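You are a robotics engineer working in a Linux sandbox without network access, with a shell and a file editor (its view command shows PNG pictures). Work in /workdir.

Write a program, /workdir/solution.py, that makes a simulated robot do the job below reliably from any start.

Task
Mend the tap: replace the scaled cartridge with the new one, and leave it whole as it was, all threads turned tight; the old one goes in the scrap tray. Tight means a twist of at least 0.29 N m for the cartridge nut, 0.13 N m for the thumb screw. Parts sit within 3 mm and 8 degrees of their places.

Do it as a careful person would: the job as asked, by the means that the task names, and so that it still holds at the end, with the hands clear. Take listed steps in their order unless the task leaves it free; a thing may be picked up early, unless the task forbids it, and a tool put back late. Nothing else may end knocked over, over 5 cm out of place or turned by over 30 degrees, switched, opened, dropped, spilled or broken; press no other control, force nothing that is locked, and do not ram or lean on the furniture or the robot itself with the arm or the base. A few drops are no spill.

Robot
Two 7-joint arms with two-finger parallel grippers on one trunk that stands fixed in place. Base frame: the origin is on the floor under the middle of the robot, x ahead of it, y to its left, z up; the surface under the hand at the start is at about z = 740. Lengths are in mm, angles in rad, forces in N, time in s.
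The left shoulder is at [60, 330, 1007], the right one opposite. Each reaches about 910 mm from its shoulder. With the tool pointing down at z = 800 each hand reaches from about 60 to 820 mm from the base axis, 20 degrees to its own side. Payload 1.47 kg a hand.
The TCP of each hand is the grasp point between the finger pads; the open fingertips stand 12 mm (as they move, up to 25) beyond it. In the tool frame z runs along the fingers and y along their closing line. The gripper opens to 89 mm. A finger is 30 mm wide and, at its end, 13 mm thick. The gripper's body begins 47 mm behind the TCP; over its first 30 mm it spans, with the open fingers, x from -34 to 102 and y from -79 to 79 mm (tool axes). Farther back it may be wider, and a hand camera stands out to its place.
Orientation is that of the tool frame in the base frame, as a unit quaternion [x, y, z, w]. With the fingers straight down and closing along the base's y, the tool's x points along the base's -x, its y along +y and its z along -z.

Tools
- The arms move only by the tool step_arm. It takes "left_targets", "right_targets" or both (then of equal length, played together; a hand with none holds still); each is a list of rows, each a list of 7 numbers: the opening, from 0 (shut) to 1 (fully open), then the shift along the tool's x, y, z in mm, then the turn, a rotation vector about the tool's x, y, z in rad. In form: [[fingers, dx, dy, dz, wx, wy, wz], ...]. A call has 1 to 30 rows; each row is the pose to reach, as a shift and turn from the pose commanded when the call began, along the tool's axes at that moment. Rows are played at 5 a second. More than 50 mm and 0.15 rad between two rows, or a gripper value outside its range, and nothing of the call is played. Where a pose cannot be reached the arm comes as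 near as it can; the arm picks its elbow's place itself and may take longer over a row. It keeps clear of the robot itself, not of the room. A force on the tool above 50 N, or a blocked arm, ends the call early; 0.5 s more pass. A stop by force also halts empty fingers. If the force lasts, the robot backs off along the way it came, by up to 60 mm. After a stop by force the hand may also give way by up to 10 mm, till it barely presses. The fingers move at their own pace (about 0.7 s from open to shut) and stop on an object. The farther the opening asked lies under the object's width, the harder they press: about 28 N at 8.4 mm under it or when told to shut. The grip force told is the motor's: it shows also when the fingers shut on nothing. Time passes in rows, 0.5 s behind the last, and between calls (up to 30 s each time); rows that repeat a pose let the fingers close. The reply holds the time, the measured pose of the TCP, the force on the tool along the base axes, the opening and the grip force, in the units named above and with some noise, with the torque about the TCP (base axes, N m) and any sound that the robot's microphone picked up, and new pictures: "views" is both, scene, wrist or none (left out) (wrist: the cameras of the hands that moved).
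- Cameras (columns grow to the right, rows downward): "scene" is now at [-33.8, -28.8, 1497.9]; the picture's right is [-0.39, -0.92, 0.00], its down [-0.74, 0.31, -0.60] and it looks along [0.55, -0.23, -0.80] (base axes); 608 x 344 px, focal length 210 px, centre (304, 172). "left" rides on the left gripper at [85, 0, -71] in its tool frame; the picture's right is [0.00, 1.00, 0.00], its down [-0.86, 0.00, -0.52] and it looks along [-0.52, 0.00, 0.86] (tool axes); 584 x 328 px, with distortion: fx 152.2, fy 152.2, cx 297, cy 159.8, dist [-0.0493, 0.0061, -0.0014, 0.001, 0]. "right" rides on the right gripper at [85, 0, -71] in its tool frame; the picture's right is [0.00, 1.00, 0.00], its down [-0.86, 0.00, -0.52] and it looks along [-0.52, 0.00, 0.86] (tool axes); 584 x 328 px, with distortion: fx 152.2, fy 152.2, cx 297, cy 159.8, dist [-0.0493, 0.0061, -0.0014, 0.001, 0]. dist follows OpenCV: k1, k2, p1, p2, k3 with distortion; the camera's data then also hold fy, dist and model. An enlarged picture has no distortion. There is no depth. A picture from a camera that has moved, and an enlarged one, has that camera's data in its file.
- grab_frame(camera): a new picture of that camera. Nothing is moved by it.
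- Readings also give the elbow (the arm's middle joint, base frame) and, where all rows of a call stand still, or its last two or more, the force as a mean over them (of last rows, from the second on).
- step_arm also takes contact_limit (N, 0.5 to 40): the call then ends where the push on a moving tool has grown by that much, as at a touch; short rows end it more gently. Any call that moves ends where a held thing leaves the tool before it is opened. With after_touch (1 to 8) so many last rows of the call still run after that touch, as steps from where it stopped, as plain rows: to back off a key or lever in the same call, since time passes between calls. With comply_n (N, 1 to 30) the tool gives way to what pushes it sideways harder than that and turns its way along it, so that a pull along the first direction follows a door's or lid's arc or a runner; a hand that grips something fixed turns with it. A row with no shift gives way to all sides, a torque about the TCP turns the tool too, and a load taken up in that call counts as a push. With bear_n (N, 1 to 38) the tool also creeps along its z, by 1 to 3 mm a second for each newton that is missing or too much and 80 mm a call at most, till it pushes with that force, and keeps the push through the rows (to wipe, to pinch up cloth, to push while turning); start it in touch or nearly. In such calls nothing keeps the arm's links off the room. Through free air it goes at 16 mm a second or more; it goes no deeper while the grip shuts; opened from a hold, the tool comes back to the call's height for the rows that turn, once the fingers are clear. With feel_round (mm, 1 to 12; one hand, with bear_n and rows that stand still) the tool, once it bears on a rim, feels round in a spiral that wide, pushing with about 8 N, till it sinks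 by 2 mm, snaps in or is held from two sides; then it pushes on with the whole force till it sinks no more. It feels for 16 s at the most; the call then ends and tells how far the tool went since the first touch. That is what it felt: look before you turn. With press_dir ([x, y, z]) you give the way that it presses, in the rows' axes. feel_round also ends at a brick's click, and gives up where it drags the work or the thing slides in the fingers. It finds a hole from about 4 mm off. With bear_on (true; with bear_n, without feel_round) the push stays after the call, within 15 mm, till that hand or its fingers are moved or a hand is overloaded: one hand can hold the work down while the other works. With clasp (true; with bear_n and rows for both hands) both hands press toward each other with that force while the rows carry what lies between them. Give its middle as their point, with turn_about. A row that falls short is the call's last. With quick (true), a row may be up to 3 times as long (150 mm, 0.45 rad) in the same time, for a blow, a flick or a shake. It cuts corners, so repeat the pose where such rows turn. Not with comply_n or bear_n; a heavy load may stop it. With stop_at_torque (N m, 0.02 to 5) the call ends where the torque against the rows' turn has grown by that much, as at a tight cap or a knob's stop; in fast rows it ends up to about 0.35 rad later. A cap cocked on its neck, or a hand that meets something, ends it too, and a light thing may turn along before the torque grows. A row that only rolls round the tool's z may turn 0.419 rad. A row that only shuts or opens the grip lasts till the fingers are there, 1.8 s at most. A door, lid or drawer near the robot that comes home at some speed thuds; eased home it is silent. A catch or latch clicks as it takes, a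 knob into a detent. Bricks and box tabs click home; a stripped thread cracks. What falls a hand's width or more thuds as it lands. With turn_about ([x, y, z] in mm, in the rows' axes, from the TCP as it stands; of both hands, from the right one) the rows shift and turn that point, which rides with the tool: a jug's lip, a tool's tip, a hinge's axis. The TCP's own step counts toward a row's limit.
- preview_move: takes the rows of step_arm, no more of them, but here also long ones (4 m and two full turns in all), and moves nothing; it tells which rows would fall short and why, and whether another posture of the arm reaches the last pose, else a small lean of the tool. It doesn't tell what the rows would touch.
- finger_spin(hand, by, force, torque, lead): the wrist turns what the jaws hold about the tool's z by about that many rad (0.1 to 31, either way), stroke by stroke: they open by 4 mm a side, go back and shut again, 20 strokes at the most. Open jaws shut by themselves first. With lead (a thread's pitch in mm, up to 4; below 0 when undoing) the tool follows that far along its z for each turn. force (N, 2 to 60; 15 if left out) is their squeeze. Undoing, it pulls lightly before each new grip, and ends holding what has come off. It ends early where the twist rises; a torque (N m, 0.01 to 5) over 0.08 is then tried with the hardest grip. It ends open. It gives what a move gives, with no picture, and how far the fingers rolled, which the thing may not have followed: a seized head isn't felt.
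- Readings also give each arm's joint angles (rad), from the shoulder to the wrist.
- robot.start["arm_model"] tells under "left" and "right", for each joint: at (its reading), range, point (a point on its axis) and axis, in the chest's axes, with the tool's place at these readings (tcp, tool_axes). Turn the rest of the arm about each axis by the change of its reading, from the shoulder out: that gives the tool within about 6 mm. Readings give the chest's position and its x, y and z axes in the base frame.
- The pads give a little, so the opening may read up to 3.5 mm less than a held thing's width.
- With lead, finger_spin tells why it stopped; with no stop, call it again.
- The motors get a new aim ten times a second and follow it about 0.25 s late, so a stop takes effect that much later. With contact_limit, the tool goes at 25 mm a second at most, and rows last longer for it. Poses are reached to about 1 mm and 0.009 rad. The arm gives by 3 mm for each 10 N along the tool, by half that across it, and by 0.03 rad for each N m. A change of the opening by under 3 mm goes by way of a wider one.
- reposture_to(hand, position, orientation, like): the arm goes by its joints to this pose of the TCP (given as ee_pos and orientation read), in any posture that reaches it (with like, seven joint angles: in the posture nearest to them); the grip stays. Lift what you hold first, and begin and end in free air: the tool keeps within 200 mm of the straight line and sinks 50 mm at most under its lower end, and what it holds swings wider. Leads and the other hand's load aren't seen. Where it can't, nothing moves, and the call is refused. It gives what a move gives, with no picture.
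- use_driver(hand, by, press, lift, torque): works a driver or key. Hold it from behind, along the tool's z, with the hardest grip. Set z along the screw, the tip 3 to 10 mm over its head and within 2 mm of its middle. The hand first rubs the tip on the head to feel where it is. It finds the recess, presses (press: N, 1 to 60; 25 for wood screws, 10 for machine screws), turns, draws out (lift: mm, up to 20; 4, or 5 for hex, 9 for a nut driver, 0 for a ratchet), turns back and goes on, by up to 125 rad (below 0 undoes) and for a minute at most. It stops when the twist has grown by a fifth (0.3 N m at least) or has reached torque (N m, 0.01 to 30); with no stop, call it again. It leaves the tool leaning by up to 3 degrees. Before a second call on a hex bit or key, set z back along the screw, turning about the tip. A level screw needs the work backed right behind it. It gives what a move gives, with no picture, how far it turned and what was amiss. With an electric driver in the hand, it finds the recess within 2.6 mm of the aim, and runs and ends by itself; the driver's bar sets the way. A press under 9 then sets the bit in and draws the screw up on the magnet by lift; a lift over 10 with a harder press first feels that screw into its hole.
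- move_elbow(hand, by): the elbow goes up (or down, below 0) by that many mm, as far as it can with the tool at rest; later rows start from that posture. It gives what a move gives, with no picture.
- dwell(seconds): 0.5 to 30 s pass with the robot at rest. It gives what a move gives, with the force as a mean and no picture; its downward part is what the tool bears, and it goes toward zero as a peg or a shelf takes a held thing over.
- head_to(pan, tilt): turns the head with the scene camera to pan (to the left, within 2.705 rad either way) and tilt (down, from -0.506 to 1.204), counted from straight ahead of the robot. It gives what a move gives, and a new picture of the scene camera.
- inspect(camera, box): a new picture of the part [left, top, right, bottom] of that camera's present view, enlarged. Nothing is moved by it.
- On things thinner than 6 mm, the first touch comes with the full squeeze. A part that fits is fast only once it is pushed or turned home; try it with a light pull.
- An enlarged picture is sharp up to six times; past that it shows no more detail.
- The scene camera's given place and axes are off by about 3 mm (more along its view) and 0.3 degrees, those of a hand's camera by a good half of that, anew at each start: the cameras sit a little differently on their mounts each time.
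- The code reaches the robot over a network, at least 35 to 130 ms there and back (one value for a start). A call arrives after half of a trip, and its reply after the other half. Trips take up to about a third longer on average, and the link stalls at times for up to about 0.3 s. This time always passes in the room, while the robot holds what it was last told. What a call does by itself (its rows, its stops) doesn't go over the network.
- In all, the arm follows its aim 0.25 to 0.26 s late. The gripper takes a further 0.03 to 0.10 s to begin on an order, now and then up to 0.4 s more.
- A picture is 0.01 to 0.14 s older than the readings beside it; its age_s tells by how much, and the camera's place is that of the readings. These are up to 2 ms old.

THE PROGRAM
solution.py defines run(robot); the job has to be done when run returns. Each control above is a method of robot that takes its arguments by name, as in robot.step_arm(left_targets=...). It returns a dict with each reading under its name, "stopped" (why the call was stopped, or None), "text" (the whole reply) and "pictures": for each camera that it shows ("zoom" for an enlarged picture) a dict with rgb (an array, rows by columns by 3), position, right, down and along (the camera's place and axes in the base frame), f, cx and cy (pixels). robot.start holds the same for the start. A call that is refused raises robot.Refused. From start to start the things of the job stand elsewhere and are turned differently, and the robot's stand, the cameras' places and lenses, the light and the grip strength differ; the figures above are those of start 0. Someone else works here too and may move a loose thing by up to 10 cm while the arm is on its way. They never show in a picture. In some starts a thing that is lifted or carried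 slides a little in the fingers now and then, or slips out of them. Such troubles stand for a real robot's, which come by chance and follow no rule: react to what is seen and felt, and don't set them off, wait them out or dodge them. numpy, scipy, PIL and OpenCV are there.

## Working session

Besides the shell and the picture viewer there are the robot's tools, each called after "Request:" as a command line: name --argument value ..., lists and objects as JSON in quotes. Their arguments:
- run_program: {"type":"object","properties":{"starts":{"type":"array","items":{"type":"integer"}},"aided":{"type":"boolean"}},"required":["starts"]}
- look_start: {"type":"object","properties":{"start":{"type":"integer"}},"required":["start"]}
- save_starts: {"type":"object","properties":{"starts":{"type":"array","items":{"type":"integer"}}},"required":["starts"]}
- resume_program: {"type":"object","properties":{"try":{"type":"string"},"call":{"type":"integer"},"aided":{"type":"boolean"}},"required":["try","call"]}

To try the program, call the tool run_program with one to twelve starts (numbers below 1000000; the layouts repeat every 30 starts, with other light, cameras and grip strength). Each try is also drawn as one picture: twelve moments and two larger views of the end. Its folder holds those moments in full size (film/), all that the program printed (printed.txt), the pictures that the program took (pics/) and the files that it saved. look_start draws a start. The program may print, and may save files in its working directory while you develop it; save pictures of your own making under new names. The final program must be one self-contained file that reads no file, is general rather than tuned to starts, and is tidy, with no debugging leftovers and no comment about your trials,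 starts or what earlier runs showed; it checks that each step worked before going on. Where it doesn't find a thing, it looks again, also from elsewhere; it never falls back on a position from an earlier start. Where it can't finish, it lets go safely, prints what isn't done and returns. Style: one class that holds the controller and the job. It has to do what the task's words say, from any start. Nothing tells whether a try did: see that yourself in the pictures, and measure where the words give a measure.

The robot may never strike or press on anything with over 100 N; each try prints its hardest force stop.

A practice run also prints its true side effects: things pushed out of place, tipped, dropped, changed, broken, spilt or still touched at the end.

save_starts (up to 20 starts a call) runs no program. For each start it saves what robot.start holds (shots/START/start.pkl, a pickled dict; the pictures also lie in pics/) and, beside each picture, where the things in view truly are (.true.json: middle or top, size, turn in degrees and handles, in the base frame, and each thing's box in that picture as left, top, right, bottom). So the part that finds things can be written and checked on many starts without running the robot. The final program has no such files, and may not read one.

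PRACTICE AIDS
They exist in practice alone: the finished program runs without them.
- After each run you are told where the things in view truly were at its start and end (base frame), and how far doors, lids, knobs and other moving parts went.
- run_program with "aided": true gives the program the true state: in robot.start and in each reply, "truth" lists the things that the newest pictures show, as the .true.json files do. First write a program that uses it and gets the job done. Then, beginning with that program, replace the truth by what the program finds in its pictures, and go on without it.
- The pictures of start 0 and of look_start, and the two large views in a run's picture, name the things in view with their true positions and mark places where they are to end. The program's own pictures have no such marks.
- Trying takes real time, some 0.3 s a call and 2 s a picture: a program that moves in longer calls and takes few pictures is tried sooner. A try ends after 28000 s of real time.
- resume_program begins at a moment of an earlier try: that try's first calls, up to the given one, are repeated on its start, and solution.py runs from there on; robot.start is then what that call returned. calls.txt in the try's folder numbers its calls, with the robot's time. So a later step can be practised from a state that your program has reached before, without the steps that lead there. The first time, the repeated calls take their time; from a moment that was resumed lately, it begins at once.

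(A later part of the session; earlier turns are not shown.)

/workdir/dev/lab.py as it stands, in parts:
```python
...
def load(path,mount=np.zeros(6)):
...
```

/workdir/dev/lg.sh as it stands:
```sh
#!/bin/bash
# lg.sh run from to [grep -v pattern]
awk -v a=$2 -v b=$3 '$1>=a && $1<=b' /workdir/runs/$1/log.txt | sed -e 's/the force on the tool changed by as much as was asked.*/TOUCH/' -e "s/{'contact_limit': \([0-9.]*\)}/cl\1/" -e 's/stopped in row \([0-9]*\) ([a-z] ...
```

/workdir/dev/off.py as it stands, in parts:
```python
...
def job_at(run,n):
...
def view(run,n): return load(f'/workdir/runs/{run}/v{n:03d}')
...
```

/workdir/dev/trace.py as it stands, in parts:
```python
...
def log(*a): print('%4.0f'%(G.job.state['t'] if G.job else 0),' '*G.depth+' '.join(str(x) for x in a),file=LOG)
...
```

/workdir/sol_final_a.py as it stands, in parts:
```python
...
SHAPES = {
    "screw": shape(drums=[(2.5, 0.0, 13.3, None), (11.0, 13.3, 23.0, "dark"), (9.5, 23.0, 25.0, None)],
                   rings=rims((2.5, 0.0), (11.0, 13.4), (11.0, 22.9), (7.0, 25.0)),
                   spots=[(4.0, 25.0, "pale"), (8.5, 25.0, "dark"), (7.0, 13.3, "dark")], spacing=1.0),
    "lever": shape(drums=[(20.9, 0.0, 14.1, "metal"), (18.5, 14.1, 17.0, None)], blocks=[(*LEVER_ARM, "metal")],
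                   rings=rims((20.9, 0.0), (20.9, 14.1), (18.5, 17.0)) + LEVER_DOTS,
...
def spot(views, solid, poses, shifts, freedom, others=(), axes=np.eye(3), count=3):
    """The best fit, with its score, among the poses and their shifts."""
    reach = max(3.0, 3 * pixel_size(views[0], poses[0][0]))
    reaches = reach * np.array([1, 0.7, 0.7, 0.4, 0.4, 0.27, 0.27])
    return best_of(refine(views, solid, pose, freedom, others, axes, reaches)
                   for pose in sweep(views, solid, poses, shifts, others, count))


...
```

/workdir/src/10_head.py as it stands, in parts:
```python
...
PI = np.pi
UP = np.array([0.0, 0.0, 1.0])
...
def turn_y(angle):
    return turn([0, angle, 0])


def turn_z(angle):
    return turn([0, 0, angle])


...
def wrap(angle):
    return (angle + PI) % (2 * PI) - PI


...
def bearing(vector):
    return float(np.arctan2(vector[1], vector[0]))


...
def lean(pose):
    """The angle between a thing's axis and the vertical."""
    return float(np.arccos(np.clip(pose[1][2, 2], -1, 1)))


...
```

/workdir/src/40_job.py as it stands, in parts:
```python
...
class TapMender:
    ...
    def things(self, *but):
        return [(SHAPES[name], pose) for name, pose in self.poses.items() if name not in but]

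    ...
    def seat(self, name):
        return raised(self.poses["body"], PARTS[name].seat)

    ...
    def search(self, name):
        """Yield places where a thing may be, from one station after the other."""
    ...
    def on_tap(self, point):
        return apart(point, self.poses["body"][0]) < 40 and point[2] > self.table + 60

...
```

View /workdir/tmp_a.png

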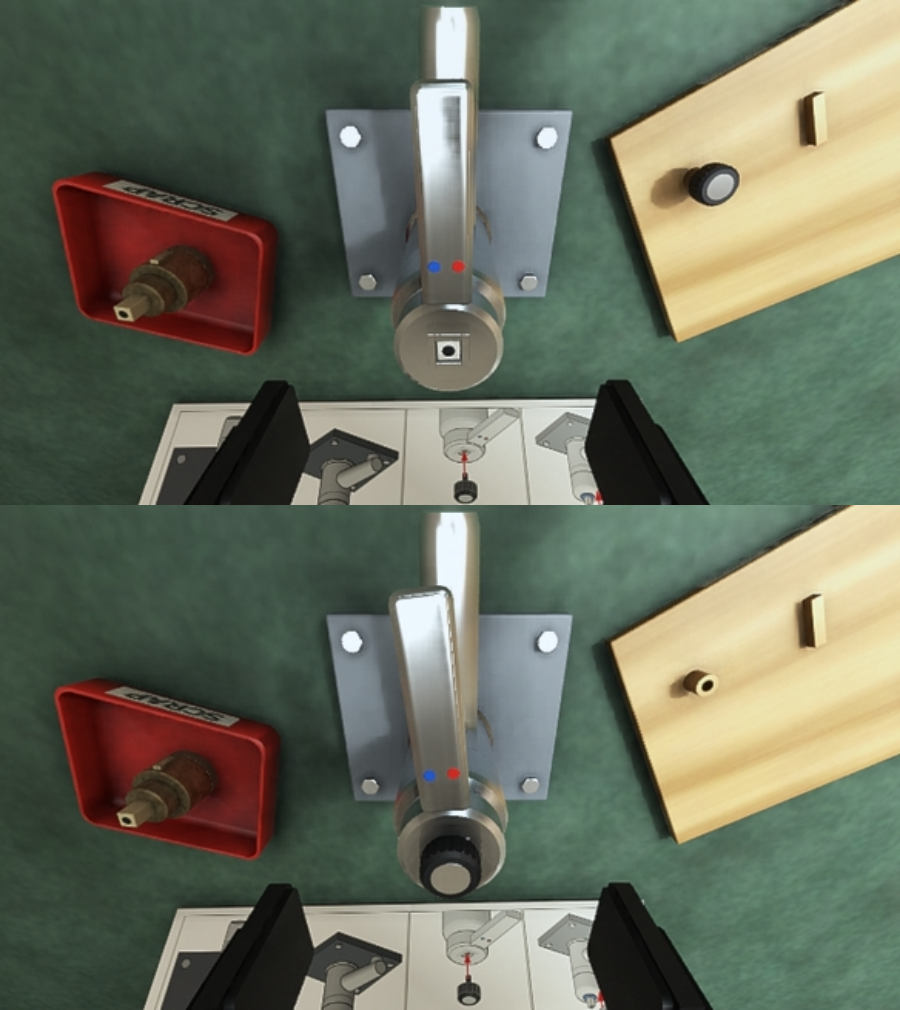

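```bash
cd /workdir; cat > dev/t64.py <<'EOF'
exec(open('/workdir/dev/off.py').read())
import glob,re,time
from multiprocessing import Pool
cases=[]
for f in sorted(glob.glob('/workdir/runs/0[34]*/log.txt')):
    run=f.split('/')[3]
    if run[:3]<'033': continue
    L=open(f).read().split('\n'); on=False
    for l in L:
        if '> sits l lever' in l: on=True
        elif '< sits' in l or '! sits' in l: on=False
        elif on:
            m=re.search(r'spot lever \[v(\d+)\]',l)
            if m: cases.append((run,int(m[1])))
def one(c):
    run,n=c; d=json.load(open(f'/workdir/runs/{run}/v{n:03d}.json'))
    t=next((x for x in d['truth'] or [] if x['name']=='tap lever'),None)
    if t is None and c!=('045_start2071',70): return None
    t=t or dict(yaw=-84,tilt=0,centre=[0,0,873])
    job=job_at(run,n); seat=job.seat('lever'); v=view(run,n); out=[]
    for angles in ((0,),np.arange(-4,5)*0.04):
        t0=time.process_time()
        pose,score=spot([v],SHAPES['lever'],[(seat[0],seat[1]@turn_z(a)@turn_y(dip)) for dip in (0,0.07) for a in angles],np.arange(-2,20,0.7)[:,None]*UP,(0.4,0.4,3,0.04,0.04,0.1),job.things('lever'),count=5)
        out+=[np.degrees(wrap(bearing(pose[1][:,0])-PI)),score,pose[0][2]-seat[0][2],lean(pose),time.process_time()-t0]
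    return run,n,t['yaw']+90,t['tilt'],t['centre'][2],'screw' in job.poses and job.on_tap(job.poses['screw'][0]),out
with Pool(6) as p: R=[r for r in p.map(one,cases) if r]
pickle.dump(R,open('/workdir/dev/t64.pkl','wb'))
G=[r for r in R if abs(r[2])<15 and abs(r[4]-873)<4]
for k,name in ((0,'old'),(5,'new')):
    e=np.array([r[6][k]-r[2] for r in G]); print(name,len(G),'rms %.2f max %.2f'%(np.sqrt((e**2).mean()),abs(e).max()),'min score %.2f'%min(r[6][k+1] for r in G),'cpu %.1f'%np.mean([r[6][k+4] for r in G]))
for r in R:
    if abs(r[2])>3.4 or abs(r[6][5]-r[2])>1.5 or abs(r[6][0]-r[2])>2: print(r[:6],np.round(r[6],2).tolist())
y=np.array([r[2] for r in G if r[5]]); print('after screw',len(y),np.histogram(y,np.arange(-8.5,9))[0])
y=np.array([r[2] for r in G if not r[5]]); print('before',len(y),np.histogram(y,np.arange(-8.5,9))[0])
EOF
nproc; timeout 570 python3 dev/t64.py
```

```text
2
old 211 rms 1.42 max 7.04 min score 0.33 cpu 0.5
new 211 rms 0.84 max 2.32 min score 0.36 cpu 0.5
('033_start90', 133, 5.0, 0, 873.0, np.True_) [0.12, 0.42, 0.15, 0.0, 0.55, 4.65, 0.53, 0.3, 0.01, 0.6]
('033_start95', 152, 2.0, 3, 872.0, False) [-0.32, 0.42, 1.56, 0.05, 0.5, -0.32, 0.42, 1.56, 0.05, 0.48]
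('033_start95', 153, 2.0, 3, 872.0, False) [-0.24, 0.42, 1.58, 0.05, 0.5, -0.24, 0.42, 1.58, 0.05, 0.56]
('034_start104', 193, 1.0, 3, 872.0, False) [0.47, 0.42, 1.2, 0.04, 0.49, -0.64, 0.42, 0.78, 0.06, 0.53]
('034_start104', 199, 4.0, 0, 873.0, np.True_) [0.58, 0.33, 0.29, 0.02, 0.51, 3.07, 0.37, 0.07, 0.02, 0.56]
('034_start108', 115, 0.0, 0, 873.0, np.True_) [0.74, 0.43, -0.17, 0.02, 0.52, -1.69, 0.43, -0.25, 0.01, 0.55]
('035_start111', 144, -2.0, 0, 873.0, np.True_) [-0.36, 0.4, -0.11, 0.01, 0.5, -0.36, 0.4, -0.11, 0.01, 0.55]
('035_start113', 191, 1.0, 4, 872.0, False) [0.28, 0.4, -0.38, 0.05, 0.53, -0.69, 0.41, -0.51, 0.06, 0.5]
('035_start115', 109, -2.0, 4, 872.0, False) [-0.17, 0.55, 1.17, 0.06, 0.49, -0.17, 0.55, 1.17, 0.06, 0.55]
('035_start115', 110, -2.0, 4, 872.0, False) [-0.39, 0.53, 1.35, 0.06, 0.58, -0.39, 0.53, 1.35, 0.06, 0.6]
('035_start120', 124, 5.0, 0, 873.0, np.True_) [1.33, 0.35, 1.05, 0.01, 0.54, 4.93, 0.43, 0.26, 0.03, 0.56]
('037_start121', 65, 5.0, 0, 873.0, np.True_) [1.0, 0.41, 1.41, 0.01, 0.48, 4.95, 0.52, 1.58, 0.01, 0.53]
('037_start123', 65, 3.0, 0, 873.0, np.True_) [0.72, 0.51, 1.26, 0.0, 0.53, 2.47, 0.52, 1.31, 0.01, 0.53]
('037_start124', 65, 4.0, 0, 873.0, np.True_) [0.89, 0.44, 0.98, 0.01, 0.53, 4.24, 0.45, 0.93, 0.0, 0.54]
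('037_start126', 68, 1.0, 4, 872.0, False) [-0.59, 0.43, 1.16, 0.07, 0.57, -0.59, 0.43, 1.16, 0.07, 0.57]
('037_start126', 69, 1.0, 4, 872.0, False) [-0.5, 0.44, 0.78, 0.07, 0.49, -0.5, 0.44, 0.78, 0.07, 0.53]
('037_start126', 72, 1.0, 4, 872.0, False) [-0.75, 0.44, 1.42, 0.06, 0.51, -0.75, 0.44, 1.42, 0.06, 0.53]
('037_start126', 88, 1.0, 4, 872.0, False) [-0.64, 0.41, 1.44, 0.07, 0.56, -0.64, 0.41, 1.44, 0.07, 0.58]
('037_start126', 103, -4.0, 0, 873.0, np.True_) [-0.91, 0.4, 1.31, 0.01, 0.55, -4.69, 0.41, 0.94, 0.01, 0.58]
('037_start128', 57, -1.0, 3, 872.0, False) [0.51, 0.44, 0.19, 0.02, 0.52, 0.51, 0.44, 0.19, 0.02, 0.54]
('037_start128', 58, -1.0, 3, 872.0, False) [0.51, 0.43, 0.47, 0.02, 0.48, 0.51, 0.43, 0.47, 0.02, 0.52]
('037_start2023', 65, -3.0, 0, 873.0, np.True_) [0.6, 0.42, 2.03, 0.04, 0.55, -2.28, 0.47, 1.96, 0.05, 0.6]
('038_start134', 135, -2.0, 3, 872.0, False) [-0.23, 0.53, 0.56, 0.06, 0.41, -0.22, 0.53, 0.3, 0.06, 0.55]
('038_start136', 76, -2.0, 4, 872.0, False) [0.9, 0.51, 1.02, 0.05, 0.56, -1.74, 0.6, 0.99, 0.05, 0.5]
('038_start136', 77, -2.0, 4, 872.0, False) [0.85, 0.5, 0.85, 0.05, 0.56, -1.75, 0.6, 0.95, 0.05, 0.54]
('038_start136', 124, -2.0, 4, 872.0, False) [0.52, 0.51, 1.14, 0.05, 0.53, -1.53, 0.61, 1.14, 0.05, 0.56]
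('038_start136', 138, -7.0, 0, 873.0, np.True_) [0.04, 0.41, -0.31, 0.0, 0.55, -6.23, 0.6, -0.51, 0.01, 0.6]
('038_start138', 150, 2.0, 3, 872.0, False) [0.57, 0.51, 0.64, 0.04, 0.48, -0.03, 0.53, 0.53, 0.04, 0.5]
('038_start139', 148, -2.0, 0, 873.0, np.True_) [-0.43, 0.53, 1.15, 0.01, 0.46, -0.43, 0.53, 1.15, 0.01, 0.42]
('038_start140', 129, -1.0, 3, 872.0, False) [0.98, 0.5, 0.81, 0.05, 0.38, 0.84, 0.5, 0.7, 0.05, 0.4]
('039_start144', 205, 2.0, 4, 872.0, False) [0.26, 0.41, 1.36, 0.07, 0.36, 0.26, 0.41, 1.36, 0.07, 0.36]
('039_start144', 206, 2.0, 4, 872.0, False) [0.46, 0.43, 2.18, 0.07, 0.37, 0.47, 0.42, 1.76, 0.07, 0.46]
('039_start153', 159, 4.0, 0, 873.0, np.True_) [0.66, 0.43, 1.75, 0.0, 0.54, 3.3, 0.46, 1.65, 0.01, 0.53]
('041_start154', 94, 10.0, 4, 872.0, False) [10.04, 0.54, 1.71, 0.05, 0.44, 10.04, 0.54, 1.71, 0.05, 0.48]
('041_start154', 95, 10.0, 4, 872.0, False) [10.1, 0.52, 2.21, 0.04, 0.37, 10.1, 0.52, 2.21, 0.04, 0.34]
('041_start154', 101, 10.0, 0, 873.0, np.True_) [10.12, 0.57, 1.6, 0.01, 0.38, 10.12, 0.57, 1.6, 0.01, 0.37]
('041_start157', 122, -3.0, 0, 873.0, np.True_) [-0.06, 0.35, 1.17, 0.0, 0.47, -2.09, 0.42, 0.73, 0.01, 0.39]
('041_start163', 166, 4.0, 0, 873.0, np.True_) [0.21, 0.39, 1.31, 0.01, 0.38, 2.27, 0.39, 1.24, 0.01, 0.43]
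('041_start164', 137, -1.0, 3, 872.0, False) [0.51, 0.45, 0.42, 0.05, 0.36, 0.51, 0.45, 0.42, 0.05, 0.31]
('041_start164', 138, -1.0, 3, 872.0, False) [0.55, 0.46, 0.6, 0.04, 0.35, 0.52, 0.45, 0.3, 0.05, 0.32]
('041_start164', 144, -3.0, 0, 873.0, np.True_) [-0.39, 0.38, -0.67, 0.02, 0.31, -2.16, 0.41, -0.14, 0.01, 0.43]
('045_start2071', 70, 6, 0, 873, np.True_) [0.52, 0.46, -0.35, 0.0, 0.37, 5.16, 0.58, -0.31, 0.0, 0.37]
after screw 63 [ 0  1  0  0  1  3  7 11 15  6  8  2  4  3  1  0  0]
before 148 [ 0  0  0  0  0  0  9 31 58 40  8  0  0  0  0  0  0]
```

```bash
cd /workdir; ls -t dev/e*.py | head -3; cat dev/e10.py; echo ------; cat dev/e9.py | head -40; awk '$2>=590 && $2<=598' runs/045_start2071/calls.txt; W=150 dev/lg.sh 045_start2071 596 646 | cut -c1-150
```

```text
dev/e10.py
dev/e9.py
dev/e8.py


def experiment(job):
    import pickle
    job.hand='right'; job.stand_by(); job.hand='left'
    # tool z to the right, closing line upright-ish, facing the scene camera
    cam=np.array(job.robot.start['pictures']['scene']['position'])
    job.travel((np.array([400.,60,1150]),turn_z(0)@FINGERS_DOWN))
    job.move((np.array([480.,0,1200]),turn_y(-0.9)@turn_z(0)@FINGERS_DOWN))
    job.robot.head_to(pan=0.0,tilt=0.55)
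    job.move((np.array([400.,0,1200]),turn_z(PI/2)@turn_y(0.0)@turn_z(-PI/2)@FINGERS_DOWN))
    job.shift(roll=PI)
    out=[]
    for w in (0,22,38,60,88.7):
        job.grip(w); p=job.robot.grab_frame(camera='scene')['pictures']['scene']
        l=lens_of(p); l.camera=(np.array(p['position']),camera_axes(p)); c=project(l,place(job.tool(),UP*-30))
        z=job.robot.inspect(camera='scene',box=[int(c[0]-64),int(c[1]-36),int(c[0]+64),int(c[1]+36)])['pictures']['zoom']
        out.append((z,job.tool(),job.reading('width')))
    pickle.dump(out,open('hand.pkl','wb'))
------


def experiment(job):
    job.survey(); job.prepare(); t0 = job.poses['body']
    for name in ("screw", "lever", "dome", "nut", "old"):
        job.scrap_old() if name == "old" else job.set_aside(name)
        keep = job.poses.pop(name); job.last_seen[name] = keep[0]
        pose, score = job.examine(name, raised(job.seat(name), PARTS[name].loose / 2))
        print('absent', name, '%.2f' % score, fmt((pose[0] - job.seat(name)[0], pose[1])))
        if name in ("lever", "old"):
            job.watch_tap(); print('watch', job.poses['body'][0] - t0[0])
            job.put_tap((t0[0] + [14, -9, 0], turn_z(0.05) @ t0[1])); job.watch_tap()
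            print('refind', np.round(job.poses['body'][0] - t0[0], 2), '%.4f' % turn_of(job.poses['body'][1] @ t0[1].T)[2]); job.put_tap(t0)
        job.poses[name] = keep
320 591.3 s step_arm
321 593.0 s step_arm
322 593.8 s step_arm
323 594.7 s step_arm
324 595.6 s step_arm
325 596.8 s step_arm
 596 . 1 l [646.7 -51. 930.7] t0.01 y4.97 [0.7 1. -0.3 0.6 0.3 1.5 2.3] F [0.1, 0.0, 0.1] Mz -0.01 w 35.6 0.1 
 596 > screw_home l screw
 597 . 3 l [646.8 -50.8 930.2] t0.01 y4.97 [0.7 1. -0.3 0.6 0.3 1.5 2.3] F [0.5, 0.6, 0.7] Mz -0.01 w 33.6 0.1 
 598 . 4 l [647.7 -49.5 912.6] t0.01 y4.97 [0.7 1. -0.3 0.7 0.3 1.5 2.3] F [-0.5, -0.1, 0.3] Mz 0.01 w 33.6 0.1 cl5 
 599 . 3 l [646.7 -49.1 913.3] t0.00 y5.46 [0.7 1. -0.4 0.7 0.3 1.5 2.8] F [0.3, -0.6, 0.1] Mz 0.04 w 33.6 0.1 
 600 . 1 l [646.5 -49.9 913.9] t0.00 y5.46 [0.7 1. -0.4 0.7 0.3 1.5 2.8] F [-0.2, 0.7, -0.3] Mz 0.01 w 22.3 28.2 
 604 . 14 l [646.5 -49.9 913.1] t0.00 y-0.14 [0.4 1. 0.4 0.7 -0.4 1.5 -2.6] F [1.6, -1.1, 3.0] Mz 0.02 w 21.7 28.1 {'bear_n': 4, 'stop_at_torque': 0.1
 605 . 1 l [646.6 -49.8 913.1] t0.00 y-0.14 [0.4 1. 0.4 0.7 -0.3 1.5 -2.6] F [-0.4, 2.4, 2.7] Mz -0.03 w 21.7 27.9 
 606 . 1 l [646.7 -50.8 912. ] t0.01 y-0.14 [0.4 1. 0.4 0.7 -0.3 1.5 -2.6] F [-0.6, 0.3, 0.2] Mz 0.02 w 31.5 0.0 
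 610 . 15 l [646.7 -50.2 910.1] t0.00 y5.27 [0.7 1. -0.3 0.7 0.3 1.5 2.6] F [0.5, 0.0, -0.8] Mz -0.03 w 31.5 0.2 
 611 . 1 l [647. -49.9 911.3] t0.00 y5.27 [0.7 1. -0.3 0.7 0.3 1.5 2.6] F [1.9, -0.1, 1.9] Mz 0.04 w 21.6 27.6 
 615 . 14 l [646.8 -50. 910.5] t0.01 y-0.16 [0.4 1. 0.4 0.7 -0.4 1.5 -2.6] F [0.9, 0.3, 1.8] Mz 0.02 w 21.6 27.9 {'bear_n': 4, 'stop_at_torque': 0.178
 615 . 1 l [646.8 -50. 910.5] t0.00 y-0.16 [0.4 1. 0.4 0.7 -0.4 1.5 -2.6] F [0.8, 1.7, 3.8] Mz -0.01 w 21.6 28.1 
 616 . 1 l [646.3 -49.8 909.3] t0.00 y-0.15 [0.4 1. 0.4 0.7 -0.4 1.5 -2.6] F [0.0, -0.8, 0.4] Mz -0.05 w 31.6 0.1 
 620 . 15 l [646.6 -50.1 909.4] t0.00 y5.25 [0.7 1. -0.3 0.7 0.3 1.5 2.6] F [-0.5, 0.7, 0.4] Mz 0.02 w 31.6 0.0 
 621 . 1 l [647. -50.2 909.9] t0.00 y5.25 [0.7 1. -0.3 0.7 0.3 1.5 2.6] F [1.8, 0.5, -0.3] Mz 0.01 w 21.6 27.4 
 625 . 14 l [647. -50.1 909. ] t0.00 y-0.15 [0.4 1. 0.4 0.7 -0.4 1.5 -2.6] F [1.3, 2.7, 4.5] Mz 0.02 w 21.6 27.4 {'bear_n': 4, 'stop_at_torque': 0.178
 625 . 1 l [647. -50.1 909. ] t0.00 y-0.15 [0.4 1. 0.4 0.7 -0.4 1.5 -2.6] F [-1.0, 4.7, 3.5] Mz 0.01 w 21.6 28.5 
 627 . 1 l [647. -50.1 909. ] t0.00 y-0.15 [0.4 1. 0.4 0.7 -0.4 1.5 -2.6] F [0.1, 0.4, -0.4] Mz -0.02 w 32.1 0.1 
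 630 . 15 l [646.3 -50.6 910.1] t0.00 y5.25 [0.7 1. -0.3 0.7 0.3 1.4 2.6] F [0.2, -0.2, -1.1] Mz -0.03 w 32.1 0.0 
 631 . 1 l [646.8 -49.9 909.9] t0.00 y5.25 [0.7 1. -0.3 0.7 0.3 1.4 2.6] F [0.9, 0.6, -0.4] Mz 0.04 w 22.2 28.6 
 635 . 14 l [647.2 -49.9 909. ] t0.00 y-0.15 [0.4 1. 0.5 0.7 -0.4 1.5 -2.6] F [1.0, 2.4, 4.7] Mz -0.04 w 22.2 28.0 {'bear_n': 4, 'stop_at_torque': 0.1
 636 . 1 l [647.1 -49.9 909. ] t0.00 y-0.16 [0.4 1. 0.5 0.7 -0.4 1.5 -2.6] F [2.2, 2.2, 2.5] Mz 0.01 w 22.2 28.2 
 637 . 1 l [646. -49.9 906.9] t0.01 y-0.16 [0.4 1. 0.5 0.7 -0.4 1.5 -2.6] F [-0.8, 0.9, -0.3] Mz 0.0 w 31.8 0.0 
 640 . 15 l [646.2 -49.7 908.5] t0.00 y5.24 [0.7 1. -0.3 0.7 0.2 1.5 2.6] F [-0.4, 0.3, -0.1] Mz 0.0 w 31.8 0.1 
 641 . 1 l [646.9 -49.8 908.9] t0.00 y5.24 [0.7 1. -0.3 0.7 0.2 1.5 2.6] F [3.8, 0.8, 0.0] Mz 0.02 w 21.5 27.9 
 644 . 14 l [646.6 -51.1 908. ] t0.01 y1.24 [0.5 1. 0.3 0.7 -0.2 1.5 -1.3] F [1.1, 0.5, -0.2] Mz -0.1 w 21.5 27.7 {'bear_n': 4, 'stop_at_torque': 0.17
 645 . 1 l [646.6 -51.1 908. ] t0.00 y1.24 [0.5 1. 0.3 0.7 -0.2 1.5 -1.2] F [2.4, -2.0, 0.2] Mz -0.03 w 21.5 28.2 
 645 > pull_tight l screw 0
 646 . 1 l [646.6 -50.4 907.9] t0.00 y1.24 [0.5 1. 0.3 0.7 -0.2 1.4 -1.2] F [-0.8, 0.1, 0.3] Mz -0.01 w 31.7 0.2 
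```

```bash
cd /workdir; wc -l src/*.py; cat dev/build.sh; cat dev/ed.py
```

```text
   132 src/10_head.py
   185 src/20_shapes.py
   375 src/30_vision.py
  1238 src/40_job.py
  1930 total
#!/bin/bash
# build.sh [final | experiment files...]
cd /workdir
if [ "$1" = final ]; then cat src/*.py > solution.py; else cat src/*.py dev/trace.py "$@" > solution.py; fi
python3 -c "import ast;ast.parse(open('solution.py').read())" && wc -l solution.py
def sub(path, a, b, n=1):
    path={'h':'src/10_head.py','s':'src/20_shapes.py','v':'src/30_vision.py','j':'src/40_job.py','t':'dev/trace.py'}.get(path,path)
    s=open('/workdir/'+path).read(); assert s.count(a)==n,(path,a,s.count(a))
    open('/workdir/'+path,'w').write(s.replace(a,b))
def cut(path,a,b,new=''):
    path={'h':'src/10_head.py','s':'src/20_shapes.py','v':'src/30_vision.py','j':'src/40_job.py','t':'dev/trace.py'}.get(path,path)
    s=open('/workdir/'+path).read(); assert s.count(a)==1,(a,s.count(a)); i=s.index(a); j=s.index(b,i+1)
    open('/workdir/'+path,'w').write(s[:i]+new+s[j:])
```

```bash
cd /workdir; sed -n 1,420p src/40_job.py
```

```text
# ---------------------------------------------------------------- the job

def part(label, seat, width, tips, waist, entry, loose=0.0, pitch=0.0, tight=0.0, angles=None, ends=()):
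    """What the hands need to know of a part.

    seat: its height over the table when home; tips, waist: how far over its underside the fingertips
    end when it stands, and where they take it when it lies; entry, loose: how far over its seat it
    meets a narrow fit, and is let go; angles: where the camera may be, counted from its key or arm;
    ends: other points at which it can be drawn out of a tight place.
    """
    return SimpleNamespace(label=label, seat=seat, width=width, tips=tips, waist=waist, entry=entry,
                           loose=loose, pitch=pitch, tight=tight, angles=angles, ends=ends)


KEYED = (0, 0.3, -0.25, 0.6, PI, PI + 0.35, PI - 0.35, PI + 0.7, PI - 0.7)
ALONG_ARM = [(x, 0, 12) for x in (42, 54, 66, 78)]
ALONG_STEM = [(0, 0, z) for z in (44, 56, 66)]
ALL_ROUND = tuple(sorted(np.arange(-11, 13) * PI / 12, key=abs))
PARTS = {
    "screw": part("thumb screw", 129.0, 22.0, 15.0, 18.5, 13.0, loose=3.2, pitch=0.8, tight=0.13),
    "lever": part("lever", 125.0, 39.0, 2.5, 8.5, 16.0, angles=(0, 0.3, -0.25, PI, PI + 0.3, PI - 0.3),
                  ends=ALONG_ARM),
    "dome": part("cover dome", 88.0, 50.0, 8.0, 21.0, 26.0, loose=10.0, angles=ALL_ROUND),
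    "nut": part("cartridge nut", 92.0, 45.0, 3.5, 14.0, 16.0, loose=4.6, pitch=1.5, tight=0.29),
    "old": part("old cartridge", 75.0, 34.0, 28.0, 26.0, 26.0, ends=ALONG_STEM),
    "new": part("new cartridge", 75.0, 34.0, 23.0, 26.0, 26.0, loose=3.0, angles=KEYED, ends=ALONG_STEM),
}
COLOURS = {"new": "blue", "tray": "red", "board": "wood"}
SIDES = {"left": 1, "right": -1}
WRIST = np.array([0.0, 0.0, -247.0])
FOREARM = grid_on((-40, -55, -65), (300, 55, -20), 22)
ROUGH_TABLE_HEIGHT = 740.0
CELL = 3.0
ROLL_LIMIT = 2.8
SHORTEST_STRETCH, LONGEST_STRETCH = 138.0, 647.0
CONVINCING, SURE = 0.33, 0.39
STEEPEST = 1.12
ASIDE = [side * angle for angle in (0.9, 1.15, 0.65, 1.4, 1.65, 1.88) for side in (1, -1)]
PAD_POINTS = [(x, depth) for x in (0, 3, -3, 5.5, -5.5, 8, 11) for depth in (13, 10, 7, 5, 3.5)]


def angle_in(grasp):
    """The angle between a held part's axis and the back of the hand."""
    return lean((grasp[0], -grasp[1]))


def tool_at_rest(name, grasp, point, yaw, slant):
    """The pose of the tool that rests a part on a point, with its axis leaning by slant."""
    axes = turn_z(yaw) @ FINGERS_DOWN
    tilt = tilt_to(axes @ grasp[1][:, 2])
    axes = turn(-tilt * (1 - slant / max(np.linalg.norm(tilt), 1e-9))) @ axes
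    return chain(resting(name, point, axes @ grasp[1]), inverse(grasp))


def overhang(name, grasp, slant):
    """How far over a surface a part has to be let go for the hand to stay clear of that surface."""
    tool = tool_at_rest(name, grasp, np.zeros(3), 0.0, slant)
    return max(0.0, 1.5 - place(tool, hand_shape(round(PARTS[name].width)).points)[:, 2].min())


class TapMender:
    """Takes the tap apart from the top, swaps the cartridge and builds it up again.

    The left hand does the work and the right one takes the old cartridge to the tray. Each part is measured
    before it is gripped, in the fingers and after it is let go; a step that fails is begun again from what is seen.
    """

    def __init__(self, robot):
        self.robot, self.state = robot, dict(robot.start)
        self.aims, self.openings, self.lenses, self.mounts, self.shoulders = {}, {}, {}, {}, {}
        for hand in SIDES:
            self.hand = hand
            picture = robot.start["pictures"][hand]
            self.aims[hand], self.openings[hand] = self.stance(), FULL_OPENING
            lens = self.lenses[hand] = lens_of(picture)
            lens.camera = chain(inverse(self.tool()), (picture["position"], camera_axes(picture)))
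            lens.balance = balance_of(picture)
            self.mounts[hand] = np.r_[lens.camera[0], 0, 0, 0]
            self.shoulders[hand] = np.add(self.state["chest position"], np.dot(
                robot.start["arm_model"][hand]["point"][0], self.state["chest axes"]))
        self.trust = dict.fromkeys(SIDES, 1)
        self.table = ROUGH_TABLE_HEIGHT
        self.poses, self.last_seen, self.fallen, self.doubted = {}, {}, set(), set()
        self.stations, self.references = [], []
        self.grid = self.mat = self.on_table = None
        self.held = self.grasp = self.girth = None
        self.misses, self.berth, self.dice = 0, 1.0, np.random.default_rng(0)
        self.troubles = RuntimeError, ValueError, IndexError, robot.Refused

    # ------------------------------------------------------------ the arms

    def call(self, control, **arguments):
        reply = getattr(self.robot, control)(**arguments)
        self.state.update(reply)
        return reply

    def reading(self, name):
        return self.state[f"{self.hand}_{name}"]

    def tool(self):
        return np.array(self.reading("ee_pos"), float), Rotation.from_quat(self.reading("orientation")).as_matrix()

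    def stance(self):
        """The measured stance; the last joint tells in which turn its yaw lies."""
        tool = self.tool()
        roll = SIDES[self.hand] * (PI + self.reading("joint angles")[6])
        return stance_of(tool, bearing(tool[0] - self.reading("elbow")) + roll)

    def middle_yaw(self, point):
        return bearing(point - self.shoulders[self.hand]) + SIDES[self.hand] * PI

    def stance_for(self, pose):
        return stance_of(pose, self.middle_yaw(pose[0]))

    def stretch(self, pose):
        """How far the wrist is from the shoulder."""
        wrist = local(pose, self.shoulders[self.hand]) - WRIST
        return float(np.hypot(np.hypot(*wrist[:2]) - 76, wrist[2]))

    def reaches(self, pose):
        roll = self.stance_for(pose)[5] - self.middle_yaw(pose[0])
        body = [np.zeros(3), *(shoulder for hand, shoulder in self.shoulders.items() if hand != self.hand)]
        return (SHORTEST_STRETCH < self.stretch(pose) < LONGEST_STRETCH and abs(roll) < ROLL_LIMIT - 0.04
                and all(apart(place(pose, WRIST), point) > 190 for point in body))

    def within_reach(self, pose, lowest):
        while self.stretch(pose) > LONGEST_STRETCH and pose[0][2] > lowest + 2:
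            pose = raised(pose, -2)
        return pose

    def rows(self, stances):
        start = pose_of(self.aims[self.hand])
        return [[float(value) for value in (min(self.openings[self.hand] / FULL_OPENING, 1), *local(start, stance[:3]),
                                            *turn_of(start[1].T @ pose_of(stance)[1]))] for stance in stances]

    def follow(self, wanted, broke_off):
        """Keep track of the commanded stance, from which all rows count. The readings scatter about it."""
        aim, actual = wanted.copy(), self.stance()
        moved = np.linalg.norm(wanted[:3] - self.aims[self.hand][:3]) > 3
        actual[:3] -= np.multiply(self.reading("ft_force"), [0.15, 0.15, 0.3])
        if broke_off or np.linalg.norm(actual[:3] - aim[:3]) > 4:
            along = slice(0, 3) if apart(actual, aim) > 1.8 else slice(2, 3)
            aim[along], self.trust[self.hand] = actual[along], 1
        elif moved and np.linalg.norm(self.reading("ft_force")) < 2.5:
            self.trust[self.hand] = min(self.trust[self.hand] + 1, 4)
            aim += (self.stance() - aim) / self.trust[self.hand]
        if np.abs(actual[3:] - aim[3:]).max() > 0.03:
            aim[3:] = actual[3:]
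        self.aims[self.hand] = aim

    def play(self, stances, **guards):
        """Go through the stances. Tells whether a guard ended the move; any other stop is a failure."""
        for first in range(0, len(stances), 30):
            batch = stances[first:first + 30]
            targets = {f"{self.hand}_targets": self.rows(batch)}
            stopped = self.call("step_arm", views="none", **targets, **guards)["stopped"]
            self.follow(batch[-1], stopped or "bear_n" in guards)
            if self.held and (self.reading("width") < self.girth - 4 or "left the tool" in (stopped or "")):
                self.lose_part()
            if stopped and not guards:
                raise RuntimeError(f"the {self.hand} arm was stopped: {stopped}")
            if stopped:
                return True
            exact = (self.held or "contact_limit" in guards) and "bear_n" not in guards
            if exact and np.linalg.norm(self.tool()[0] - batch[-1][:3]) > 14:
                raise RuntimeError(f"the {self.hand} arm does not reach")
        return False

    def lose_part(self):
        name, self.held = self.held, None
        self.last_seen[name] = place(self.tool(), self.grasp[0])
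        self.fallen.add(name)
        raise RuntimeError(f"the {PARTS[name].label} slipped out of the fingers")

    def move(self, pose, stride=40, hold=0, **guards):
        stances = between(self.aims[self.hand], stance_of(pose, self.aims[self.hand][5]), stride)
        return self.play(stances + stances[-1:] * hold, **guards)

    def shift(self, up=0.0, roll=0.0, stride=40, hold=0, **guards):
        stances = between(self.aims[self.hand], self.aims[self.hand] + [0, 0, up, 0, 0, roll], stride)
        return self.play(stances + stances[-1:] * hold, **guards)

    def grip(self, opening):
        self.openings[self.hand] = min(opening, FULL_OPENING)
        self.shift()

    def gap(self, points, ignore=()):
        """How far points are from the known things. A part that is missing may stand high on the tap."""
        least = 60.0
        perched = [(SHAPES[name], raised(self.seat(name), 22)) for name in self.missing() if name not in ignore]
        for solid, pose in self.things(*ignore) + perched:
            near = points[np.linalg.norm(points - place(pose, solid.middle), axis=1) < solid.size + least]
            least = distance_to(solid, local(pose, near)).min(initial=least)
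        return least

    def missing(self):
        return [name for name in PARTS if name in self.last_seen and name not in self.poses and name != self.held]

    def forearm(self, tool):
        """Points on the forearm's underside, at the lowest that it may lie; none while the wrist is high."""
        wrist = place(tool, WRIST)
        toward = self.shoulders[self.hand] - wrist
        axes = turn_z(bearing(toward)) @ turn_y(-np.arcsin(toward[2] / np.linalg.norm(toward)))
        return place((wrist, axes), FOREARM if wrist[2] < self.table + 235 else FOREARM[:0])

    def clearance(self, tool, opening=None, ignore=(), empty=False):
        """How far the hand, and what it holds, is from the things and the table, where a missing part may stand.
        Thin things could pass between the hand's points, so their edges are tried against its blocks as well."""
        hand = hand_shape(round(self.reading("width") if opening is None else opening))
        load = [place(self.grasp, SHAPES[self.held].points[::2])] if self.held and not empty else []
        points = np.concatenate([place(tool, np.concatenate([hand.points, *load])), self.forearm(tool)])
        thin = [distance_to(hand, local(tool, place(pose, SHAPES[name].points[::3]))).min()
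                for name, pose in self.poses.items()
                if name in ("lever", "tray") and name not in ignore and np.linalg.norm(pose[0] - tool[0]) < 220]
        return min(self.gap(points, ignore), points[:, 2].min() - self.table - 75 * bool(self.missing()), *thin)

    def crossing_height(self):
        """The least height at which the tool crosses the table."""
        if self.held:
            return self.table + max(25.0, place(self.grasp, SHAPES[self.held].points)[:, 2].max()) + 55
        return self.table + 115

    def way_to(self, pose):
        """Stances that lead up, across and down to a pose, clear of what is in the way."""
        def over(stance, height):
            return np.r_[self.within_reach((at(stance, height), pose_of(stance)[1]), stance[2])[0], stance[3:]]

        def clear_height(one, other, least, margins):
            return next((height for margin in margins for height in np.arange(least, least + 200, 7)
                         if all(self.clearance(pose_of(stance), width) > margin
                                for stance in between(over(one, height), over(other, height), 15))), least + 200)

        width = self.reading("width") if self.held else self.openings[self.hand]
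        start, goal = self.aims[self.hand].copy(), self.stance_for(pose)
        low, high = sorted((start, goal), key=lambda stance: stance[2])
        spare, rolled = 0.14 * apart(low, high) / 40 + 0.3, low.copy()
        rolled[5] = np.clip(np.clip(low[5], high[5] - spare, high[5] + spare),
                            *(self.middle_yaw(low[:3]) + np.array([-ROLL_LIMIT, ROLL_LIMIT])))
        far = apart(low, high) > 50
        least = max(high[2], self.crossing_height() * far)
        rolling = clear_height(low, rolled, low[2] if self.held else least, [7])
        crossing = clear_height(rolled, high, max(rolling, least), [20, 7] if self.held and far else [7])
        corners = [low, over(low, rolling), over(rolled, rolling), over(rolled, crossing), over(high, crossing), high]
        corners = corners if low is start else corners[::-1]
        return [stance for one, other in zip(corners, corners[1:]) if np.abs(one - other).max() > 0.01
                for stance in between(one, other, 30 if self.held else 45)] + [goal]

    def stopover(self, pose):
        """A held part is carried low, and changes its height close beside the tap. Its way leads over bare mat
        as far as it can, as on an edge a part would tip and roll. Gives the pose beside the tap, or None."""
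        def clear(one, other):
            return all(self.clearance(pose_of(stance)) > 10 for stance in between(one, other, 20))

        def cost(stop):
            corners = high, np.r_[at(stop, high[2]), stop[3:]], stop, np.r_[at(low, stop[2]), stop[3:]]
            track = np.array([at(stance, self.table + 20) for one, other in zip(corners, corners[1:])
                              for stance in between(one, other, 30)])
            gaps = np.min([distance_to(solid, local(its, track)) for solid, its in self.things()], axis=0)
            return (apart(low, stop) + 3 * apart(stop, high) + 1.5 * abs(stop[0] - high[0]) + 6 * stop[2]
                    + 45 * np.sum(gaps < PARTS[self.held].width / 2 + 3))

        low, high = sorted((self.aims[self.hand], self.stance_for(pose)), key=lambda stance: stance[2])
        least = max(low[2], self.crossing_height())
        if high[2] < least + 45 or apart(low, high) < 130:
            return None
        stops = [np.r_[at(high[:3] + level(angle) * far, least + more), high[3:]]
                 for more in (0, 20) for far in (75, 100, 120) for angle in np.arange(12) * PI / 6]
        return next((pose_of(stop) for stop in sorted(stops, key=cost)
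                     if self.reaches(pose_of(stop)) and clear(stop, np.r_[at(stop, high[2]), stop[3:]])
                     and clear(stop, np.r_[at(low, stop[2]), low[3:]])), None)

    def travel(self, pose, opening=None):
        if opening is not None:
            self.openings[self.hand] = min(opening, FULL_OPENING)
        twist = abs(self.reading("joint angles")[2])
        if twist > 2.4 and apart(self.tool()[0], pose[0]) > 50 if self.held else twist > 1.0:
            self.unwind()
        stop = self.stopover(pose) if self.held else None
        if stop:
            self.play(self.way_to(stop))
        self.play(self.way_to(pose))
        if not self.held and self.reaches(pose) and apart(self.tool()[0], pose[0]) > 30:
            self.unwind()
            self.play(self.way_to(pose))

    def unwind(self):
        """Bring the arm back to its middle posture, high over the table, where the upper arm stands upright."""
        shoulder = self.shoulders[self.hand]
        direction = bearing(self.aims[self.hand][:3] - shoulder)
        point = at(shoulder + level(direction) * 430, self.table + 310)
        axes = turn_z(self.middle_yaw(point)) @ FINGERS_DOWN
        self.play(self.way_to((point, axes)))
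        self.call("move_elbow", hand=self.hand, by=300)
        with suppress(self.robot.Refused):
            self.call("reposture_to", hand=self.hand, position=point.tolist(),
                      orientation=Rotation.from_matrix(axes).as_quat().tolist(),
                      like=[-SIDES[self.hand] * direction, 0, 0, 1.85, 0, 1.3, 0])
        self.follow(self.stance(), True)

    def use(self, hand):
        """Work with this hand from now on; the other one draws back to its own side."""
        if hand != self.hand:
            self.stand_by()
            self.hand = hand

    def stand_by(self):
        side = SIDES[self.hand]
        self.travel((at(self.shoulders[self.hand] + [240, side * 220, 0], self.table + 360),
                     turn_z(side * 1.3) @ FINGERS_DOWN), FULL_OPENING)

    # ------------------------------------------------------------ looking

    def things(self, *but):
        return [(SHAPES[name], pose) for name, pose in self.poses.items() if name not in but]

    def held_thing(self):
        return [(SHAPES[self.held], chain(self.tool(), self.grasp))] if self.held else []

    def picture(self, centre, half):
        """An enlarged view about a pixel of the hand's camera, half as many pixels to each side."""
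        lens = self.lenses[self.hand]
        half = np.minimum(half * lens.size / lens.size[1], lens.size / 2)
        centre = np.clip(centre, half, lens.size - half)
        reply = self.robot.inspect(camera=self.hand, box=[int(x) for x in (*(centre - half), *(centre + half))])
        return make_view(reply["pictures"]["zoom"], self.tool(), self.reading("width"), self.mounts[self.hand],
                         lens.balance)

    def look(self, point, radius):
        lens, point = self.lenses[self.hand], local(self.tool(), point)
        return self.picture(project(lens, point), max(radius / pixel_size(lens, point), 24))

    def overview(self, station):
        hand, position, yaw = station
        self.use(hand)
        self.travel(self.within_reach((position, turn_z(yaw) @ FINGERS_DOWN), self.table + 200),
                    None if self.held else FULL_OPENING)
        lens = self.lenses[hand]
        return self.picture(lens.centre - [0, 0.17 * lens.focal], 0.55 * lens.focal)

    def find_tap(self):
        """Find the tap roughly, by its plate, from above the table. A weak fit needs a second view that agrees."""
        fits = []
        for y in (60, -50, 240, 150):
            station = ("left", np.array([360.0, y, self.table + 410]), 0.0 if y < 200 else 0.4)
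            view = self.overview(station)
            poses = [(np.array([520.0, y - 60, self.table]), turn_z(PI + angle)) for angle in np.arange(-3, 4) * 0.15]
            shifts = level_grid(np.arange(-230, 231, 7), np.arange(-330, 331, 7)).reshape(-1, 3)
            pose, score = spot_standing(view, SHAPES["body"], poses, shifts, count=8)
            confirmed = any(apart(pose[0], other[0]) < 12 and min(score, its) > CONVINCING for other, its in fits)
            if score > 0.5 or confirmed:
                self.poses["body"] = pose
                self.poses.update({name: self.seat(name) for name in PARTS if name != "new"})
                self.stations, self.references = [station], [view]
                return
            fits.append((pose, score))
        raise RuntimeError("the tap was not found")

    def put_tap(self, pose):
        """Give the tap a new pose; the parts on it go along."""
        change = chain(pose, inverse(self.poses["body"]))
        self.poses.update({name: chain(change, its) for name, its in self.poses.items() if self.on_tap(its[0])})
        self.poses["body"], self.table = pose, pose[0][2]

    def watch_tap(self):
        """Look whether the tap still stands where it was measured, and measure it anew if it doesn't."""
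        tap = self.poses["body"]
        self.use("left")
        view = self.overview(("left", tap[0] + UP * 270, self.middle_yaw(tap[0])))
        pose, score = spot_standing(view, SHAPES["body"], [spun(tap, angle) for angle in np.arange(-3, 4) * 0.15],
                                    level_shifts(126, 6), count=4)
        if score > CONVINCING and np.abs(place(pose, BOLTS) - place(tap, BOLTS)).max() > 1.8:
            self.put_tap(pose)
            self.calibrate("left", [(-2.0, 0), (0, 0), (2.0, 0)], (3, 3, 0.01, 0.03), 0.01)

    def seat(self, name):
        return raised(self.poses["body"], PARTS[name].seat)

    def calibrate(self, hand, looks, tap_doubt, mount_doubt):
        """Look at the tap from several sides and solve for its pose and for the camera's mount together.

        looks: (yaw from the wrist's middle, tilt toward the shoulder); tap_doubt: how far off the tap's
        x, y, z and yaw may be; mount_doubt: how far off the camera's place may be.
        """
        self.use(hand)
        tap, given, views = self.poses["body"], self.mounts[hand], []
        top = place(self.seat("screw"), UP * 25)
        for roll, tilt in looks:
            up = np.cos(tilt) * UP + np.sin(tilt) * level(bearing(self.shoulders[hand] - top))
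            axes = turn(tilt_to(up)) @ turn_z(self.middle_yaw(top) + roll) @ FINGERS_DOWN
            self.travel((top + 42 * up, axes), FULL_OPENING)
            views.append(self.look(top - UP * 60, 105))

        def unpack(x):
            for view in views:
                remount(view, given + x[:6])
            return tap[0] + x[6:9], turn_z(x[9]) @ tap[1]

        def misfit(x):
            pose = unpack(x)
            return np.concatenate([(project(view, place(pose, points)) - pixels).ravel() * weight
                                   for view, points, pixels, weight in marks] + [x / spread])

        spread, x = np.r_[np.repeat([mount_doubt, mount_doubt / 500], 3), tap_doubt], np.zeros(10)
        features = [("body", BOLTS, 1.0)]
        if "screw" in self.poses and self.on_tap(self.poses["screw"][0]):
            features.append(("screw", UP[None] * 24, 2.5))
        for reach in (18, 3, 1):
            self.put_tap(unpack(x))
            marks = []
            for view in views:
                for name, points, weight in features:
                    pose, score = spot([view], SHAPES[name], [self.poses[name]], level_shifts(reach, 1),
                                       (3, 3, 0, 0, 0, 0.03 * (name == "body")), self.things(name, "old"))
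                    points = points[in_sight(view, place(pose, points), self.things(name))]
                    if score > CONVINCING and len(points):
                        marks.append((view, local(self.poses["body"], place(self.poses[name], points)),
                                      project(view, place(pose, points)), weight))
            if len(marks) <= len(views) * len(features) / 2:
                raise RuntimeError("the tap could not be measured")
            x = least_squares(misfit, x, x_scale=spread, loss="soft_l1").x
```

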